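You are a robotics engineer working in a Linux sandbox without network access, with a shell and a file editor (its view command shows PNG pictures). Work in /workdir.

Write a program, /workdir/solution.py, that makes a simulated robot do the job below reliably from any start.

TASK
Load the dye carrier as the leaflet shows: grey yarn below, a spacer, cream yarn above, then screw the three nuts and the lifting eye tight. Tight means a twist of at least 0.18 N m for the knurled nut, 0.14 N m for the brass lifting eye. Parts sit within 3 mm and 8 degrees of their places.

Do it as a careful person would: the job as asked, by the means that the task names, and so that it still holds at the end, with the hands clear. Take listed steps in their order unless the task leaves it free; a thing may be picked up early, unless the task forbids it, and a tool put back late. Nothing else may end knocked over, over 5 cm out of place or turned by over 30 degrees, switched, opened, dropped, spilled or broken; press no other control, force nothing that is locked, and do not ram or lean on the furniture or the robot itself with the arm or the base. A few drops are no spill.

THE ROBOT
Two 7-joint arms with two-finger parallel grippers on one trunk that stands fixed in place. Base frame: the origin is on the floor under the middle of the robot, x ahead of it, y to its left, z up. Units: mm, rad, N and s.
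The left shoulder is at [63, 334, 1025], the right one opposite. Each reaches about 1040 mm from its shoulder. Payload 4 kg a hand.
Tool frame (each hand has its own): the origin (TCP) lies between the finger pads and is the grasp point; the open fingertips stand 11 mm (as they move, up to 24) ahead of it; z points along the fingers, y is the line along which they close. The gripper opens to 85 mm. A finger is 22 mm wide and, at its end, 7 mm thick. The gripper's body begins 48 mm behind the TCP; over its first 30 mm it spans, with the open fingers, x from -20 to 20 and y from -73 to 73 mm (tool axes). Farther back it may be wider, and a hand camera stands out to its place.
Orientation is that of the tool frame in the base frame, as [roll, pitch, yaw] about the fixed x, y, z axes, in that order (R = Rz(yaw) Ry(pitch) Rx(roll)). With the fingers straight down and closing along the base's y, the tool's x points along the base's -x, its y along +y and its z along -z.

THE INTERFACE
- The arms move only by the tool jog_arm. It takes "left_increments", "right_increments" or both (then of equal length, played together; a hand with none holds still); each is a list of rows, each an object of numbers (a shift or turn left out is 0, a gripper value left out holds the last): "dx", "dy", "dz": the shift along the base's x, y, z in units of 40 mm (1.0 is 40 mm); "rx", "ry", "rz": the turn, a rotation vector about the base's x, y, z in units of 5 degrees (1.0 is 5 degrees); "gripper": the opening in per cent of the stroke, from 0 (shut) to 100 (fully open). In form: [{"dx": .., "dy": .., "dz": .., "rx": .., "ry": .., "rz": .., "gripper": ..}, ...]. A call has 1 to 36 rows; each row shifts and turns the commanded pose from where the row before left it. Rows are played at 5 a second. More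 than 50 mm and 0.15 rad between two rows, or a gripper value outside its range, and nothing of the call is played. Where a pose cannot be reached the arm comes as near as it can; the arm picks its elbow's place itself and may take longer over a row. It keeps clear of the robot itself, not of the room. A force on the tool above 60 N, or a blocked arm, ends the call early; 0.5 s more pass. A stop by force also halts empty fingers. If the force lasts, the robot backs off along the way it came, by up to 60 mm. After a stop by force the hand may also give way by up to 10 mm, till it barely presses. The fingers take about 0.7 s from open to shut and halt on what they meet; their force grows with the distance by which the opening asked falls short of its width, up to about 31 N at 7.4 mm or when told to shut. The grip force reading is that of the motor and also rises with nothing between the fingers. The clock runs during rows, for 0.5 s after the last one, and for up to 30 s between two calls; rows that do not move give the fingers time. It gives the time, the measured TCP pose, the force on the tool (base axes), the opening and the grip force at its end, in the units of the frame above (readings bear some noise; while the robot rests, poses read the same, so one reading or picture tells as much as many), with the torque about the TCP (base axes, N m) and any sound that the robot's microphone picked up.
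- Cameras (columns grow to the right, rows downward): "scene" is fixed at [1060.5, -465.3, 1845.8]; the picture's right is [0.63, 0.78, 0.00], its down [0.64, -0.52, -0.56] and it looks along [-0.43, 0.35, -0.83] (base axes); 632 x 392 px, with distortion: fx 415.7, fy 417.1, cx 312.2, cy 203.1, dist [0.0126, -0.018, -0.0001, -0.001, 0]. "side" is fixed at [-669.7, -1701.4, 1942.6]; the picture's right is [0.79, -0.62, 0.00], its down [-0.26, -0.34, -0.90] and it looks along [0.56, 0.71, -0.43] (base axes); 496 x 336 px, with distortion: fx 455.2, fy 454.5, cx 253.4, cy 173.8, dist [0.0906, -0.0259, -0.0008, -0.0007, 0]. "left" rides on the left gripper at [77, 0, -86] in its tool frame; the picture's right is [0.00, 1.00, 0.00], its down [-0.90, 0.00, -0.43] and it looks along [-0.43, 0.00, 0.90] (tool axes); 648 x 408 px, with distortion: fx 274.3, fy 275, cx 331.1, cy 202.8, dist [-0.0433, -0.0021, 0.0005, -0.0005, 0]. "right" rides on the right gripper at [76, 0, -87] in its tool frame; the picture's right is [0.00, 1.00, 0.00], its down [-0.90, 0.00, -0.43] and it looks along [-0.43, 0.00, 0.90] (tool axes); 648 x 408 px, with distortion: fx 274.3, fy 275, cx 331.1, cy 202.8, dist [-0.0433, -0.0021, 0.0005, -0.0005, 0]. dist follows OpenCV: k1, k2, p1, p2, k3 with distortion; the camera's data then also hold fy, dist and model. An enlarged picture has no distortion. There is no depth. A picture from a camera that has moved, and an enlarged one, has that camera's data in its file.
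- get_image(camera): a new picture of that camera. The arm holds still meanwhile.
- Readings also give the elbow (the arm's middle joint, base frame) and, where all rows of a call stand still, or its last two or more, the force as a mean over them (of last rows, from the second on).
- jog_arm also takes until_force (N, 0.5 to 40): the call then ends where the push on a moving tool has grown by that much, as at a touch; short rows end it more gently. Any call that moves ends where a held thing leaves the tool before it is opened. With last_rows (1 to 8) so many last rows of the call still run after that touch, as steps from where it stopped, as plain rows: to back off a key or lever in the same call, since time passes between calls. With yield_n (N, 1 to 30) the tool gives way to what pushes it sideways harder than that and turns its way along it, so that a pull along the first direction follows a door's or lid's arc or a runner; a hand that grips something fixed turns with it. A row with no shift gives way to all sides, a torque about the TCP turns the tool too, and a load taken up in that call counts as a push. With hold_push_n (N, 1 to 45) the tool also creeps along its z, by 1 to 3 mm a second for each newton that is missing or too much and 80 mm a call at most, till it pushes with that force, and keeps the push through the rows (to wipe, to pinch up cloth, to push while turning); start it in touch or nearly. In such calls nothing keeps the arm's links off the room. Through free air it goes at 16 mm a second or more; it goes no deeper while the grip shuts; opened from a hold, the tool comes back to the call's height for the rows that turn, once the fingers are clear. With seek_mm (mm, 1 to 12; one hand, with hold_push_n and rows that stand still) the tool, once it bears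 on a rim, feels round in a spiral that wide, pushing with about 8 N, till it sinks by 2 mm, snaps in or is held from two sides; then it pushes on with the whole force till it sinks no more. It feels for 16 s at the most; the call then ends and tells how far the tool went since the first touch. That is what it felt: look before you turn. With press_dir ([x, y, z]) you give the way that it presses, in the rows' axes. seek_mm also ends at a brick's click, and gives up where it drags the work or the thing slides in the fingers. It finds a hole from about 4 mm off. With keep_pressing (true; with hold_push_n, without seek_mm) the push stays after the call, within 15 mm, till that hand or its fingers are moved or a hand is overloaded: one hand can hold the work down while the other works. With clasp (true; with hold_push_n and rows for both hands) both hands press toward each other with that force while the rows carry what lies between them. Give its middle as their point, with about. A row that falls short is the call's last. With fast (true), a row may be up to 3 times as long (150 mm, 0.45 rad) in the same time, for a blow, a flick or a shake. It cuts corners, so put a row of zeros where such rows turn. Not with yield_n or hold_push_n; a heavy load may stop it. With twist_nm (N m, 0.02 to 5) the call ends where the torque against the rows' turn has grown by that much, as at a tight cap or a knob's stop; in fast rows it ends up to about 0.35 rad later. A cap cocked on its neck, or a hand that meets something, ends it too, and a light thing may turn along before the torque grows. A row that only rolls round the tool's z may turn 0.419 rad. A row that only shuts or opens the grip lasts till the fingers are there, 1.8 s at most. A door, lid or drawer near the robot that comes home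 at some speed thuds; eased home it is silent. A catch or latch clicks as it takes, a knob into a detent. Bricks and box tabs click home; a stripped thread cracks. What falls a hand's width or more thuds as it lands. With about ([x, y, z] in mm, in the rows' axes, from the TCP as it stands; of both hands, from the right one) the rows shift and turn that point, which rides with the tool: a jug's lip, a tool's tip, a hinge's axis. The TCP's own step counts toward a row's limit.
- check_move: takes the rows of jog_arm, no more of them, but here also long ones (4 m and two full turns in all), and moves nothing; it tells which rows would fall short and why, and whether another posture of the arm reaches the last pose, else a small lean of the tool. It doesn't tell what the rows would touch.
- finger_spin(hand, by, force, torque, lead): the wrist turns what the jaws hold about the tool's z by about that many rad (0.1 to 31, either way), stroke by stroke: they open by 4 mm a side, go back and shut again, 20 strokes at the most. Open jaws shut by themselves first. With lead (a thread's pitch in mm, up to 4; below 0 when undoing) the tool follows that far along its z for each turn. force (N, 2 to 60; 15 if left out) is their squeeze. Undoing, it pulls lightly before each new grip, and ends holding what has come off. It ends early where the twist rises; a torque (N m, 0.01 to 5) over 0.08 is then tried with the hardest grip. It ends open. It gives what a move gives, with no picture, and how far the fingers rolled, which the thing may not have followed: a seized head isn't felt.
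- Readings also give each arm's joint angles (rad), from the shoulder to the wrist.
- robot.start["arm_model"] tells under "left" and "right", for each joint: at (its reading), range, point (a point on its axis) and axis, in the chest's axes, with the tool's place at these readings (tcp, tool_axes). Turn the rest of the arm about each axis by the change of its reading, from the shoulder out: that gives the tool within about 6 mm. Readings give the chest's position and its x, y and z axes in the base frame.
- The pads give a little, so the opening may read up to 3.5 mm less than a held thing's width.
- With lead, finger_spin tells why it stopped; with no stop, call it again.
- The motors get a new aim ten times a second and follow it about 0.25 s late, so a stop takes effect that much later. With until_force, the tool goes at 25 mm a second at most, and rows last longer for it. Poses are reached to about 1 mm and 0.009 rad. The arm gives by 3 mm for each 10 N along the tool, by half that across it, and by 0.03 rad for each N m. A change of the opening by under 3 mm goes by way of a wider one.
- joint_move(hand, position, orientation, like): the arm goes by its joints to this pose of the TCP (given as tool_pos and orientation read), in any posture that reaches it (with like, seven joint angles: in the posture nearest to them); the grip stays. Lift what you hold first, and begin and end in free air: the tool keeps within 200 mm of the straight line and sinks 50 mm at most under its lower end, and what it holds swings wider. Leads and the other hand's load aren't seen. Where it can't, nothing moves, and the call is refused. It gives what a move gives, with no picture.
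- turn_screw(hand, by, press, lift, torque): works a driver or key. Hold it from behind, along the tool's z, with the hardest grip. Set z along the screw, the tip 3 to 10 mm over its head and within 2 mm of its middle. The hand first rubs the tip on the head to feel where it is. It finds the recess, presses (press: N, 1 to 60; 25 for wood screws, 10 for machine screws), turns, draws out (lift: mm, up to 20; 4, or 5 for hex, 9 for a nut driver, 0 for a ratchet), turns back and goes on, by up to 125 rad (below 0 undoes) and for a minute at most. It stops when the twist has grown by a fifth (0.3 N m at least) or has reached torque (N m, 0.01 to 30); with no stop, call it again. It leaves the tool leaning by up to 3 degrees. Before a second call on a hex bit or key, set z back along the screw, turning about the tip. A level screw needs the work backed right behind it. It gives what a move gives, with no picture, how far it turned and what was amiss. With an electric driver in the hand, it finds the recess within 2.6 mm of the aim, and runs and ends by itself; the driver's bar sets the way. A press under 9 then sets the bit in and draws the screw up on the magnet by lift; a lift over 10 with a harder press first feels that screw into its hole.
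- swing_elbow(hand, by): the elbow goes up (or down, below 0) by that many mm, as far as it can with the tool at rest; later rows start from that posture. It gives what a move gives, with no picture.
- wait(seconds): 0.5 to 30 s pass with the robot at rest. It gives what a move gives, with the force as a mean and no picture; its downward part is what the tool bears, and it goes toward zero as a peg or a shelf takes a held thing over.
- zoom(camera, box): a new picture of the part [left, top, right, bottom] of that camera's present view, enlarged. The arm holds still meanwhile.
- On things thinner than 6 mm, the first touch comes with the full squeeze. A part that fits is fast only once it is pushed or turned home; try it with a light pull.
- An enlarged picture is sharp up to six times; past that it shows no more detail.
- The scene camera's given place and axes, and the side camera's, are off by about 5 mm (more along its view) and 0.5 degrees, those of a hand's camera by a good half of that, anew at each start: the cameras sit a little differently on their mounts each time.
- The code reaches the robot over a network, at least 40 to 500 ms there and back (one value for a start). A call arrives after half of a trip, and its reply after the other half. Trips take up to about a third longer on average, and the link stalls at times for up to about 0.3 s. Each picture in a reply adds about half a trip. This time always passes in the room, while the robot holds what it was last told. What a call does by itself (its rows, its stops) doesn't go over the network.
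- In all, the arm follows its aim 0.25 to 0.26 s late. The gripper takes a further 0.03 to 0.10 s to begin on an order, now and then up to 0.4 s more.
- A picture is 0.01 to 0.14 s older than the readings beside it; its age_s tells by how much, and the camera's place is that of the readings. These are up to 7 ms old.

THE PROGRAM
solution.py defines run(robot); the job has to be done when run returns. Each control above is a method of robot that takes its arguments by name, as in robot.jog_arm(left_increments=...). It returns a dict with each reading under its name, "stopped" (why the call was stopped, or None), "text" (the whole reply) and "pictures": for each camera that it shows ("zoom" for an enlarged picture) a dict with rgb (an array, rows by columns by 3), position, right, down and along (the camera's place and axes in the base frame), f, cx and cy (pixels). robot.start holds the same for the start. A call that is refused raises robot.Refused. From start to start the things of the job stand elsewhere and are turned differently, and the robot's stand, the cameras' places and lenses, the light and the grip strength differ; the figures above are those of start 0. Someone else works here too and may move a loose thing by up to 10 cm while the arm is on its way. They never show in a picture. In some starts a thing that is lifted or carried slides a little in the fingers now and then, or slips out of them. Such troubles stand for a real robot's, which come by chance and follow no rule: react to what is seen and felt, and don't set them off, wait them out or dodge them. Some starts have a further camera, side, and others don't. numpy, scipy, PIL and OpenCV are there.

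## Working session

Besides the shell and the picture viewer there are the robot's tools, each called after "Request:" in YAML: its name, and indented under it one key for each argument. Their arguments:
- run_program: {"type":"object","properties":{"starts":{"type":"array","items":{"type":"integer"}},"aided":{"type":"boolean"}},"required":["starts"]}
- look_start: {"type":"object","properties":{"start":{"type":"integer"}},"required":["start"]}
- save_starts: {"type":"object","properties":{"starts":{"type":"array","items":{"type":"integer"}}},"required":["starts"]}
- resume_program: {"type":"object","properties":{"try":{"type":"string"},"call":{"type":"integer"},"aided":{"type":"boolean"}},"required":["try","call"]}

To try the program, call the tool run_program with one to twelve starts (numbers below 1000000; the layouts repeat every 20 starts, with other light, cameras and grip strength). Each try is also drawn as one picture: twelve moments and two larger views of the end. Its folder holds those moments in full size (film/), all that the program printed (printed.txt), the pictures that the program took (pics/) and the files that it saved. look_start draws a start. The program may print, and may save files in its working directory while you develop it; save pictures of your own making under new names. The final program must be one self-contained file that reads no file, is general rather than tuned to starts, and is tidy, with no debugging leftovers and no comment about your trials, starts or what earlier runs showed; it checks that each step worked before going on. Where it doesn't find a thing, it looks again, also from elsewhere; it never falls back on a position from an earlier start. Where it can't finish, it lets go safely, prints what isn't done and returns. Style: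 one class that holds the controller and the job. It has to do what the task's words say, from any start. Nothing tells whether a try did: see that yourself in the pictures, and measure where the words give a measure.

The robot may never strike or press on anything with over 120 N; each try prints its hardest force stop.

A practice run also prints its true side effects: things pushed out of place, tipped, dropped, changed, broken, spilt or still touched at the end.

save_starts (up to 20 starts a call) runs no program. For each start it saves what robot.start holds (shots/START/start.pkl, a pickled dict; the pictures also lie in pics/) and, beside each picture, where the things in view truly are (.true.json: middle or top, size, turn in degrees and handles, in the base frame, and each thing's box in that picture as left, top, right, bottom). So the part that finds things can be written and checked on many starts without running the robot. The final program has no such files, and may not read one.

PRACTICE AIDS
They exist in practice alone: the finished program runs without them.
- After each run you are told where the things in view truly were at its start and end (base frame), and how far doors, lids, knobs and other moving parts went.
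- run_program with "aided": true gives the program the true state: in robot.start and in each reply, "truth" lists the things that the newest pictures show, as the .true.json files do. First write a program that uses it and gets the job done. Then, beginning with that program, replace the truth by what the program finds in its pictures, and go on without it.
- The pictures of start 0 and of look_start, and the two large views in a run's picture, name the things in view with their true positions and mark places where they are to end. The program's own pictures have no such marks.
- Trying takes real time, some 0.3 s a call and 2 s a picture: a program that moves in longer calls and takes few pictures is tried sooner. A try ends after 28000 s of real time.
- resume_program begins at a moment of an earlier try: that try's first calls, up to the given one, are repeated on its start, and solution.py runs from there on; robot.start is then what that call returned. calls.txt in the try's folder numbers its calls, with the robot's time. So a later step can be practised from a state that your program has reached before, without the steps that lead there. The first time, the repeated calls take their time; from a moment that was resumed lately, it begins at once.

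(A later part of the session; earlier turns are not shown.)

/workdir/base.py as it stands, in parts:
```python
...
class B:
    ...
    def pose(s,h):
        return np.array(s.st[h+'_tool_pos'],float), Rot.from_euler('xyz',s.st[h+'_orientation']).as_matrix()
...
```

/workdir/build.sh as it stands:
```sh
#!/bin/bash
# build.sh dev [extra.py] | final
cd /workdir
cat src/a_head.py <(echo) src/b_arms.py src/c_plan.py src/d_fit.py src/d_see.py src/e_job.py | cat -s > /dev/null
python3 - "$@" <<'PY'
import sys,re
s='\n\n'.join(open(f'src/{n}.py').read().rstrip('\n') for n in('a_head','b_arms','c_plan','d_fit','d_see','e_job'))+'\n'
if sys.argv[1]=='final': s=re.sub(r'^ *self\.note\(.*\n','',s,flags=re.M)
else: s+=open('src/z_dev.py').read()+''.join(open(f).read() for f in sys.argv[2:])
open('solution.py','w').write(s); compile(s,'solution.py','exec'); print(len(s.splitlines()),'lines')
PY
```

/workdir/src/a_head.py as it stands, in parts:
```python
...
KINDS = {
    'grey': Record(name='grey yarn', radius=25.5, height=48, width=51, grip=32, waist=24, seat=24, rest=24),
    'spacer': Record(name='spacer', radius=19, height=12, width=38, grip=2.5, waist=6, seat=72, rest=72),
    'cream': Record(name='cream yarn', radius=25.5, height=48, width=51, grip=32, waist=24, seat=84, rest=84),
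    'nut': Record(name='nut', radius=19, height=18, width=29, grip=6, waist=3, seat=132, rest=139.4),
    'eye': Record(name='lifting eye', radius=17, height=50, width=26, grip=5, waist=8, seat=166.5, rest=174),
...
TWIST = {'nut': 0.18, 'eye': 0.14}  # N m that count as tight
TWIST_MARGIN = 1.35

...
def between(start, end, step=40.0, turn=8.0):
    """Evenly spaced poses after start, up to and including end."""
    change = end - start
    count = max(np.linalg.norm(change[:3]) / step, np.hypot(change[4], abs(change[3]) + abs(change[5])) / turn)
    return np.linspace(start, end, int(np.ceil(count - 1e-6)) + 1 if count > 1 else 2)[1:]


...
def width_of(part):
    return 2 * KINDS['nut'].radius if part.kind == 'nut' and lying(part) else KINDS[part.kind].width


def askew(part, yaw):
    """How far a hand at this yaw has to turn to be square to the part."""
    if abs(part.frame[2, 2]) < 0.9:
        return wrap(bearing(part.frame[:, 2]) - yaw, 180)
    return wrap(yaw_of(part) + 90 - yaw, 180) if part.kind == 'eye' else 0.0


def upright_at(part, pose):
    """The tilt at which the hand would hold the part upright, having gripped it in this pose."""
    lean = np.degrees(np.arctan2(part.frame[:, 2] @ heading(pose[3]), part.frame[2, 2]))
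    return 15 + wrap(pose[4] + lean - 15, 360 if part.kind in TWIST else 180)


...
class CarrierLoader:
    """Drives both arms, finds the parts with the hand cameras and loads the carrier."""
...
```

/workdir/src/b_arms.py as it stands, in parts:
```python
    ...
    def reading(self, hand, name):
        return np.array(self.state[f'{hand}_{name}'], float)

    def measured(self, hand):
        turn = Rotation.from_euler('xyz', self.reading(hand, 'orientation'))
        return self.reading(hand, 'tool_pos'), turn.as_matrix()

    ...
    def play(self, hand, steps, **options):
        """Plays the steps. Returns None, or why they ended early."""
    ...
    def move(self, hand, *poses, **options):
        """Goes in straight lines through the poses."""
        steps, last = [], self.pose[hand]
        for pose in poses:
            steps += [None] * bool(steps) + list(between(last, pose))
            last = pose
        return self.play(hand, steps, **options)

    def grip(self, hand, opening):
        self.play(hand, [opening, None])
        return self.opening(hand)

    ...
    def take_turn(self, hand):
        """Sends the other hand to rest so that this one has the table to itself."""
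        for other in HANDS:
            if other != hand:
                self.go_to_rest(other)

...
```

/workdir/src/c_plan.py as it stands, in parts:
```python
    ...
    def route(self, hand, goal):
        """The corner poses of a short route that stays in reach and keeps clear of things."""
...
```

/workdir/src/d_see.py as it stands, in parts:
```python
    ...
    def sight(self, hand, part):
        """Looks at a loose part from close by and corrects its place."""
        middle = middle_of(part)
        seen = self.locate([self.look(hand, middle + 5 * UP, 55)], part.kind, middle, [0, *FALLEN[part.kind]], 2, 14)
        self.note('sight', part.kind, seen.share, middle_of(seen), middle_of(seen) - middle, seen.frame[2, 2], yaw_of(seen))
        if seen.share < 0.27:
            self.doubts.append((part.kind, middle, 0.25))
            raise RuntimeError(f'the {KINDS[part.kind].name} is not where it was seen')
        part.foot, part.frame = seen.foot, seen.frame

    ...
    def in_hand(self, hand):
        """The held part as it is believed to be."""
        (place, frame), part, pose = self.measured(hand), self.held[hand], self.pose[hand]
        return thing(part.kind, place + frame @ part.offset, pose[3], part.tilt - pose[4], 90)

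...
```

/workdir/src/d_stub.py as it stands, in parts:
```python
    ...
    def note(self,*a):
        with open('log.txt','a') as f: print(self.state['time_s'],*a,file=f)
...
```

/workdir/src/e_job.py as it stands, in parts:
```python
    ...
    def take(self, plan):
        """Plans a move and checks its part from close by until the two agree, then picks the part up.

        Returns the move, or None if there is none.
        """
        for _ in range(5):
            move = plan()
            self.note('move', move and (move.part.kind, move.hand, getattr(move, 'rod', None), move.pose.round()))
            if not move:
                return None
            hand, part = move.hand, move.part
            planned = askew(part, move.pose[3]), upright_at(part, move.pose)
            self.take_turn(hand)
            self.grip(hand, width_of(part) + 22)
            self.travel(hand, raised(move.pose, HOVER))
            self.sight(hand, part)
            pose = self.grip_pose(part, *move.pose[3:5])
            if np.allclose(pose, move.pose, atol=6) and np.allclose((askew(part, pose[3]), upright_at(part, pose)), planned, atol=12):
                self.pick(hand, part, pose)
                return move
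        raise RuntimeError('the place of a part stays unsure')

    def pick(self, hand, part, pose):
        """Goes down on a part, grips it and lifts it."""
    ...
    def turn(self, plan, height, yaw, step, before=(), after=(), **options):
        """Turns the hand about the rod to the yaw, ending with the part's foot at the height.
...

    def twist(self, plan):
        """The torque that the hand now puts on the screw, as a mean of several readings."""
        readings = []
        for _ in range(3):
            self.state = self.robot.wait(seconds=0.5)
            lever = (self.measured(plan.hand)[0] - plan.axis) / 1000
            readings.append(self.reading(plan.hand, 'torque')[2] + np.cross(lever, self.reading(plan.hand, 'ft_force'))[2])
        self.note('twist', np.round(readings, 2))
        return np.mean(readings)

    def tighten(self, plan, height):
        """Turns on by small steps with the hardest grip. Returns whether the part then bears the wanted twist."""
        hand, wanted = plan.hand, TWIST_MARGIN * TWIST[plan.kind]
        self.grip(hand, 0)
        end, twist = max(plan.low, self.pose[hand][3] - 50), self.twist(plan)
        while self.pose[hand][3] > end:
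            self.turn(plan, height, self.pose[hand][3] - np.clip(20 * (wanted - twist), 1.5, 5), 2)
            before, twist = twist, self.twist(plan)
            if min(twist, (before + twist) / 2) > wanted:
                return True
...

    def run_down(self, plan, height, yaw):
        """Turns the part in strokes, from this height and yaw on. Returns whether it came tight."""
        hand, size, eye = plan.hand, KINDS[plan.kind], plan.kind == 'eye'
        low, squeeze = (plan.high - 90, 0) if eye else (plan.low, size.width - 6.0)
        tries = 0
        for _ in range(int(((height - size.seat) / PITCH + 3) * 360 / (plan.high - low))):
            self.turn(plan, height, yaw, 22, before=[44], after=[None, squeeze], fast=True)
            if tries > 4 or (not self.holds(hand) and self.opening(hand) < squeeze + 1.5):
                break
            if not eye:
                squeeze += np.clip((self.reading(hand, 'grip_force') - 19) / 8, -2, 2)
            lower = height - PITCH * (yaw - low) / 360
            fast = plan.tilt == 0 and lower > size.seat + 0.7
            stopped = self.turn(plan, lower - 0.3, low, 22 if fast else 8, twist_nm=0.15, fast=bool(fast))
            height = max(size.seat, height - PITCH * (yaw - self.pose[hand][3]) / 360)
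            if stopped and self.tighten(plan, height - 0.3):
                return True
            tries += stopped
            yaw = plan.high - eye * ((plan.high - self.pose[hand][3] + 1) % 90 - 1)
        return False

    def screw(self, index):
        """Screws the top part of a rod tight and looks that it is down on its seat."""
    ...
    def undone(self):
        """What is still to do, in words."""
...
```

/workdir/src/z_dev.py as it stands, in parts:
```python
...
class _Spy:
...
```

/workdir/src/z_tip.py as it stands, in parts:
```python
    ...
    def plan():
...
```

```bash
cd /workdir; cp -r src src_bak5; python3 - <<'PY'
import re
p='src/e_job.py'; s=open(p).read()
old=s[s.index('    def twist(self, plan):'):s.index('    def run_down(')]
new='''    def twist(self, plan):
        """The torque that the hand now puts on the screw."""
        lever = (self.measured(plan.hand)[0] - plan.axis) / 1000
        return self.reading(plan.hand, 'torque')[2] + np.cross(lever, self.reading(plan.hand, 'ft_force'))[2]

    def tighten(self, plan, height, wanted):
        """Turns on by small steps with the hardest grip. Returns whether the part then bears the wanted twist."""
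        hand = plan.hand
        self.grip(hand, 0)
        end, twists = max(plan.low, self.pose[hand][3] - 50), [0, 0, 0, self.twist(plan)]
        while self.pose[hand][3] > end:
            self.turn(plan, height, self.pose[hand][3] - np.clip(20 * (wanted - twists[-1]), 1.5, 5), 2)
            twists.append(self.twist(plan))
            self.note('twist', np.round(twists[3:], 2), round(wanted, 3))
            if np.mean(twists[-4:]) > wanted or twists[-1] > 2 * wanted:
                return True
        return False

'''
s=s.replace(old,new)
s=s.replace("if stopped and self.tighten(plan, height - 0.3):","if stopped and self.tighten(plan, height - 0.3, TWIST[plan.kind] * (TWIST_MARGIN - 0.07 * tries)):")
old=s[s.index("            planned = askew(part"):s.index("            self.take_turn(hand)\n            self.grip(hand, width_of(part) + 22)")]
s=s.replace(old,"            most_askew, upright = max(30, abs(askew(part, move.pose[3])) + 10), upright_at(part, move.pose)\n")
old=s[s.index("            if np.allclose(pose, move.pose, atol=6)"):s.index("                self.pick(hand, part, pose)")]
s=s.replace(old,"""            square = abs(askew(part, pose[3])) < most_askew and abs(upright_at(part, pose) - upright) < 10
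            if square and np.allclose(pose, move.pose, atol=6):
""")
open(p,'w').write(s)
p='src/d_see.py'; s=open(p).read()
s=s.replace("if seen.share < 0.27:","if seen.share < (0.22 if part.kind == 'eye' else 0.27):")
open(p,'w').write(s)
p='src/a_head.py'; s=open(p).read()
s=s.replace("TWIST_MARGIN = 1.35","TWIST_MARGIN = 1.4")
open(p,'w').write(s)
PY
sed -n 1,28p src/e_job.py; ls runs | tail -30; grep -h -A14 "torque grew" runs/018_*start36/log.txt | head -80
```

```text
    # ---------------------------------------------------------------- moving parts

    def take(self, plan):
        """Plans a move and checks its part from close by until the two agree, then picks the part up.

        Returns the move, or None if there is none.
        """
        for _ in range(5):
            move = plan()
            self.note('move', move and (move.part.kind, move.hand, getattr(move, 'rod', None), move.pose.round()))
            if not move:
                return None
            hand, part = move.hand, move.part
            most_askew, upright = max(30, abs(askew(part, move.pose[3])) + 10), upright_at(part, move.pose)
            self.take_turn(hand)
            self.grip(hand, width_of(part) + 22)
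            self.travel(hand, raised(move.pose, HOVER))
            self.sight(hand, part)
            pose = self.grip_pose(part, *move.pose[3:5])
            square = abs(askew(part, pose[3])) < most_askew and abs(upright_at(part, pose) - upright) < 10
            if square and np.allclose(pose, move.pose, atol=6):
                self.pick(hand, part, pose)
                return move
        raise RuntimeError('the place of a part stays unsure')

    def pick(self, hand, part, pose):
        """Goes down on a part, grips it and lifts it."""
        width = width_of(part)
015_start8
015_start9
016_start20
016_start21
016_start22
016_start23
016_start24
016_start25
016_start26
016_start27
016_start28
016_start29
016_start30
016_start31
017_start44
017_start48
017_start49
017_start50
018_start25
018_start29
018_start31
018_start32
018_start33
018_start34
018_start35
018_start36
018_start37
018_start38
018_start39
018_start48
451.2 turn 95.9 [534.9 -13.4] [ 0.3 -0.2  0.2] [-0.03  0.   -0.03] 25.3 19.4 ght hand): the torque grew by the amount asked; th
455.3 twist [-0.02 -0.01 -0.04]
456.5 turn 90.9 [534.9 -13.4] [ 0.1 -0.2  0.8] [0.02 0.04 0.18] 25.8 18.4 
459.7 twist [0.13 0.06 0.08]
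460.6 turn 87.9 [534.9 -13.4] [-0.2  0.4  3.1] [-0.01  0.02  0.26] 25.8 19.4 
463.8 twist [0.18 0.09 0.08]
464.8 turn 85.3 [534.9 -13.4] [0.  0.4 2.6] [-0.01  0.02  0.27] 25.8 19.4 
468.0 twist [0.21 0.13 0.09]
468.8 turn 83.3 [534.9 -13.4] [ 0.3 -0.5  3. ] [-0.01  0.02  0.32] 25.8 19.4 
472.0 twist [0.18 0.23 0.12]
472.7 turn 81.8 [534.9 -13.4] [ 0.3 -1.1  3.2] [-0.02 -0.04  0.36] 25.8 19.4 
475.9 twist [0.25 0.17 0.16]
476.7 turn 80.3 [534.9 -13.4] [0.5 0.5 0.7] [ 0.03 -0.01  0.33] 25.8 19.2 
479.9 twist [0.29 0.15 0.13]
480.9 turn 78.8 [534.8 -13.4] [ 1.9 -1.1 -0.7] [ 0.   -0.04  0.28] 25.8 19.9 
--
552.7 turn 117.6 [535.  -13.4] [-1.2  1.3 -0.1] [-0.02 -0.08  0.11] 26.7 20.3 ght hand): the torque grew by the amount asked; th
556.9 twist [0.13 0.13 0.12]
558.6 turn 115.2 [535.  -13.4] [-0.4  0.5  1.1] [-0.02  0.07  0.16] 27.1 20.4 
561.8 twist [0.16 0.19 0.18]
563.4 turn 113.7 [534.9 -13.4] [-0.2 -0.1 -1.6] [-0.02  0.04  0.2 ] 27.1 20.3 
566.6 twist [0.16 0.08 0.16]
567.5 turn 111.5 [535.  -13.4] [ 0.  -0.6 -1.7] [0.   0.   0.23] 27.7 21.0 
570.7 twist [0.14 0.06 0.07]
571.7 turn 108.5 [534.9 -13.4] [0.  0.1 0.3] [-0.02  0.01  0.18] 27.7 21.2 
574.9 twist [0.14 0.08 0.1 ]
575.9 turn 105.7 [534.9 -13.4] [ 0.1  0.1 -0.1] [ 0.03 -0.01  0.14] 27.7 20.6 
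579.2 twist [0.12 0.08 0.12]
580.2 turn 103.0 [534.8 -13.4] [-0.3  0.  -2. ] [-0.02  0.05  0.11] 27.7 20.6 
583.4 twist [0.09 0.07 0.07]
584.4 turn 99.7 [534.8 -13.4] [ 1.9  1.1 -0.1] [ 0.02 -0.08  0.11] 27.7 20.6 
--
638.9 turn 117.8 [534.8 -13.3] [-0.5  0.2  0. ] [ 0.03 -0.03  0.08] 25.9 16.4 ght hand): the torque grew by the amount asked; th
643.1 twist [0.13 0.21 0.08]
644.0 turn 115.7 [534.7 -13.4] [-1.5  1.1  0.1] [0.01 0.03 0.27] 26.7 20.5 
647.2 twist [0.19 0.16 0.18]
648.7 turn 114.2 [534.7 -13.4] [ 2.3 -0.9 -3.2] [-0.03  0.13  0.2 ] 26.7 20.9 
652.0 twist [0.12 0.2  0.16]
652.8 turn 112.6 [534.7 -13.4] [ 1.6 -2.1 -4. ] [-0.01 -0.04  0.25] 27.3 20.6 
656.1 twist [0.11 0.2  0.08]
657.1 turn 110.3 [534.7 -13.4] [ 0.4  0.1 -2. ] [-0.01  0.    0.24] 27.3 21.4 
660.3 twist [0.11 0.04 0.06]
661.3 turn 106.8 [534.7 -13.4] [-1.   1.5 -1.1] [0.01 0.04 0.19] 27.5 20.7 
664.5 twist [0.12 0.19 0.15]
665.2 turn 105.0 [534.6 -13.4] [-2.2  0.7 -3.7] [ 0.01 -0.04  0.16] 27.5 20.4 
668.5 twist [ 0.11  0.05 -0.02]
669.4 turn 101.1 [534.6 -13.4] [-0.8  0.6 -0.2] [ 0.   -0.02  0.15] 28.1 21.0 
--
722.2 turn 117.7 [534.4 -13.3] [0.5 1.1 1.2] [ 0.   -0.06  0.11] 26.3 16.4 ght hand): the torque grew by the amount asked; th
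727.2 twist [0.11 0.16 0.2 ]
728.0 turn 116.0 [534.4 -13.3] [-1.4  3.5  3.9] [0.02 0.06 0.2 ] 26.3 16.7 
731.1 twist [0.19 0.16 0.23]
731.9 turn 114.5 [534.4 -13.3] [-1.1  1.3  3. ] [0.03 0.08 0.22] 27.0 18.0 
735.1 twist [0.26 0.21 0.19]
735.9 turn 113.0 [534.3 -13.3] [0.8 2.8 3.3] [0.05 0.02 0.23] 27.0 17.6 
739.1 twist [0.18 0.19 0.16]
739.9 turn 111.5 [534.3 -13.3] [-0.4  0.4  3.5] [0.04 0.02 0.21] 27.1 18.8 
743.2 twist [0.19 0.16 0.18]
744.0 turn 110.0 [534.3 -13.4] [ 0.  -0.8  2.2] [ 0.   -0.02  0.22] 27.1 18.6 
747.2 twist [0.15 0.14 0.12]
748.1 turn 107.8 [534.3 -13.3] [ 2.3 -1.   2.3] [-0.04 -0.09  0.21] 27.1 19.0 
751.4 twist [0.17 0.05 0.19]
752.3 turn 105.7 [534.3 -13.4] [ 2.5 -0.9  1.7] [-0.03 -0.13  0.18] 27.3 19.9 
--
808.1 turn 117.8 [534.3 -13.2] [ 0.8 -0.1  0. ] [ 0.02 -0.05  0.1 ] 25.8 16.5 ght hand): the torque grew by the amount asked; th
812.2 twist [ 0.12 -0.05  0.19]
813.2 turn 114.7 [534.3 -13.2] [ 1.6 -0.9  3.1] [-0.03 -0.01  0.3 ] 26.5 20.8 
816.4 twist [0.25 0.21 0.23]
817.2 turn 113.2 [534.3 -13.2] [ 1.9 -1.1  4. ] [-0.01  0.04  0.23] 26.5 20.7 
820.4 twist [0.26 0.31 0.31]
820.4 screwed True
822.8 carrier 0.45 [559.03  28.8 ] -0.78
822.8 seen_on nut 2 0.57 [0.24 0.26 0.9 ] 0.0
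822.8 move ('nut', 'left', 0, array([411., -31., 880., -46.,   0.,   0.]))
838.2 sight nut 0.64 [409.48 -30.77 859.  ] [-1.57 -0.17  0.  ] 1.0 0.0
844.2 picked 26.2 0.0
849.0 hold 0.42 -0.73 0.18 -0.03
849.0 carrier 0.37 [559.22  28.61] -0.91
851.5 lower nut 139.0 135.4 [0. 0. 0.] [0.36 1.29] [-0.5  0.4  0.3] 26.2
--
```

```bash
cd /workdir; grep -l "left the tool\|slipped out" runs/*/log.txt runs/*/printed.txt 2>/dev/null; grep -h "left the tool\|slipped out" runs/*/log.txt runs/*/printed.txt 2>/dev/null | cut -c1-220 | head -20; echo; for r in 012 013 014 015 016 018; do for d in runs/${r}_*; do grep -h "Setback" $d/printed.txt 2>/dev/null| sed "s#^#$d #"; done; done | cut -c1-150 | tail -60; nproc
```

```text
runs/010_start0/log.txt
runs/013_start0/log.txt
runs/013_start16/log.txt
runs/015_start17/log.txt
runs/004_start0/printed.txt
runs/006_start0/printed.txt
102.2 r [653.7, -174.8, 1055.6] [3.14, -0.253, 0.68] F [1.0, -1.0, 0.0] T [0.03, 0.0, 0.05] w 30.6 0.2 q [0.1, 0.6, -0.2, 1.1, -0.0, 1.3, 0.4] stopped in row 5 (right hand): the held thing left the tool; the commanded po
4643.5 turn 49 [ 709.5 -171.5  850. ] [0.  0.6 0.6] [-0.2  -0.43  0.  ] 23.5 0.6 ght hand): the held thing left the tool; the comma
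4648.4 turn 17 [ 709.5 -171.5  850. ] [-0.8 -0.3  1.4] [0.02 0.04 0.  ] 22.0 0.0 ght hand): the held thing left the tool; the comma
4740.4 turn 17 [ 709.7 -171.4  850. ] [ 0.  -0.5 -0.4] [-0.04 -0.04 -0.08] 22.9 0.8 ght hand): the held thing left the tool; the comma
4789.9 turn 25 [ 709.7 -171.6  850. ] [ 0.  -0.3 -0.3] [-0.02 -0.01  0.  ] 33.8 1.7 ght hand): the held thing left the tool; the comma
624.4 turn 8 [534.9 -13.  850. ] [ 0.2 -0.7  0.7] [-0.07 -0.06 -0.03] 28.0 9.7 ght hand): the held thing left the tool; the comma
162.0 STOP jog_arm stopped in row 2 (right hand): the held thing left the tool; the commanded pose is now the measured one
164.4 STOP jog_arm stopped in row 1 (right hand): the held thing left the tool; the commanded pose is now the measured one
40.9 r [469.0, 238.2, 868.8] [-3.131, 0.009, -2.107] F [0.5, 0.8, 1.8] T [-0.12, -0.06, 0.0] w 33.7 12.7 q [0.768, 1.4, -1.73, 0.468, 1.648, 1.787, 2.937] stopped in row 3 (right hand): the held thing left the tool; the 
82.0 r [571.5, -91.8, 881.5] [-3.131, 0.011, -2.143] F [0.1, -2.4, 1.6] T [0.24, 0.02, 0.0] w 0.0 24.9 q [-0.103, 1.314, -1.656, 1.293, 1.356, 1.712, 2.923] stopped in row 3 (right hand): the held thing left the tool; th
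264.8 r [635.6, -212.8, 1024.6] [-3.138, 0.0, -1.255] F [0.2, 0.5, 0.2] T [0.01, -0.02, 0.0] w 0.0 24.2 q [-0.2, 0.9, -1.0, 0.9, 0.7, 1.7, -1.8] stopped in row 3 (right hand): the held thing left the tool; the commanded 

runs/016_start20 Setback: the spacer did not come up with the hand.
runs/016_start20 Setback: the lifting eye does not go on its rod.
runs/016_start25 Setback: the nut does not go on its rod.
runs/016_start28 Setback: the spacer did not come up with the hand.
runs/018_start25 Setback: the nut did not come up with the hand.
runs/018_start29 Setback: the spacer did not come up with the hand.
runs/018_start31 Setback: the spacer did not come up with the hand.
runs/018_start32 Setback: the place of a part stays unsure.
runs/018_start36 Setback: the nut did not come tight on its seat.
runs/018_start36 Setback: the nut did not come tight on its seat.
runs/018_start39 Setback: the spacer did not come up with the hand.
runs/018_start39 Setback: the lifting eye did not come tight on its seat.
runs/018_start48 Setback: the spacer did not come up with the hand.
2
```

```bash
cd /workdir; cat > src/z_drop.py <<'EOF'

CAP = 1150
def run(robot):
    spy = _Spy(robot); spy.job = job = CarrierLoader(spy)
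    rng = np.random.default_rng(int(abs(robot.start['left_tool_pos'][0] * 10 + robot.start['right_tool_pos'][1] * 1000)))
    when = set(rng.choice(14, 3, replace=False).tolist()); n = [0]; armed = [False]
    pick, travel = job.pick, job.travel
    def pick2(hand, part, pose):
        pick(hand, part, pose); armed[0] = n[0] in when; n[0] += 1
    def travel2(hand, goal):
        if armed[0] and job.held[hand]:
            armed[0] = False
            poses, last = [job.pose[hand]], job.pose[hand]
            for c in job.route(hand, goal): poses += list(between(last, c, 15)); last = c
            k = int(rng.uniform(0, 0.95) * len(poses))
            if k: job.play(hand, poses[1:k + 1])
            kind = job.held[hand].kind
            print('INJECT', round(job.state['time_s']), kind, job.in_hand(hand).foot.round(), k, len(poses)); job.note('INJECT', kind)
            job.play(hand, [KINDS[kind].width + 12, None, None, None, 0, None])
            return
        travel(hand, goal)
    job.pick, job.travel = pick2, travel2
    job.screw = job.tight.add
    try: job.run()
    except _Cap: print('CAP', job.undone())
    print('time', job.state['time_s'], 'cpu', round(_time.process_time()))
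EOF
./build.sh dev src/z_drop.py
```

```text
1399 lines
```

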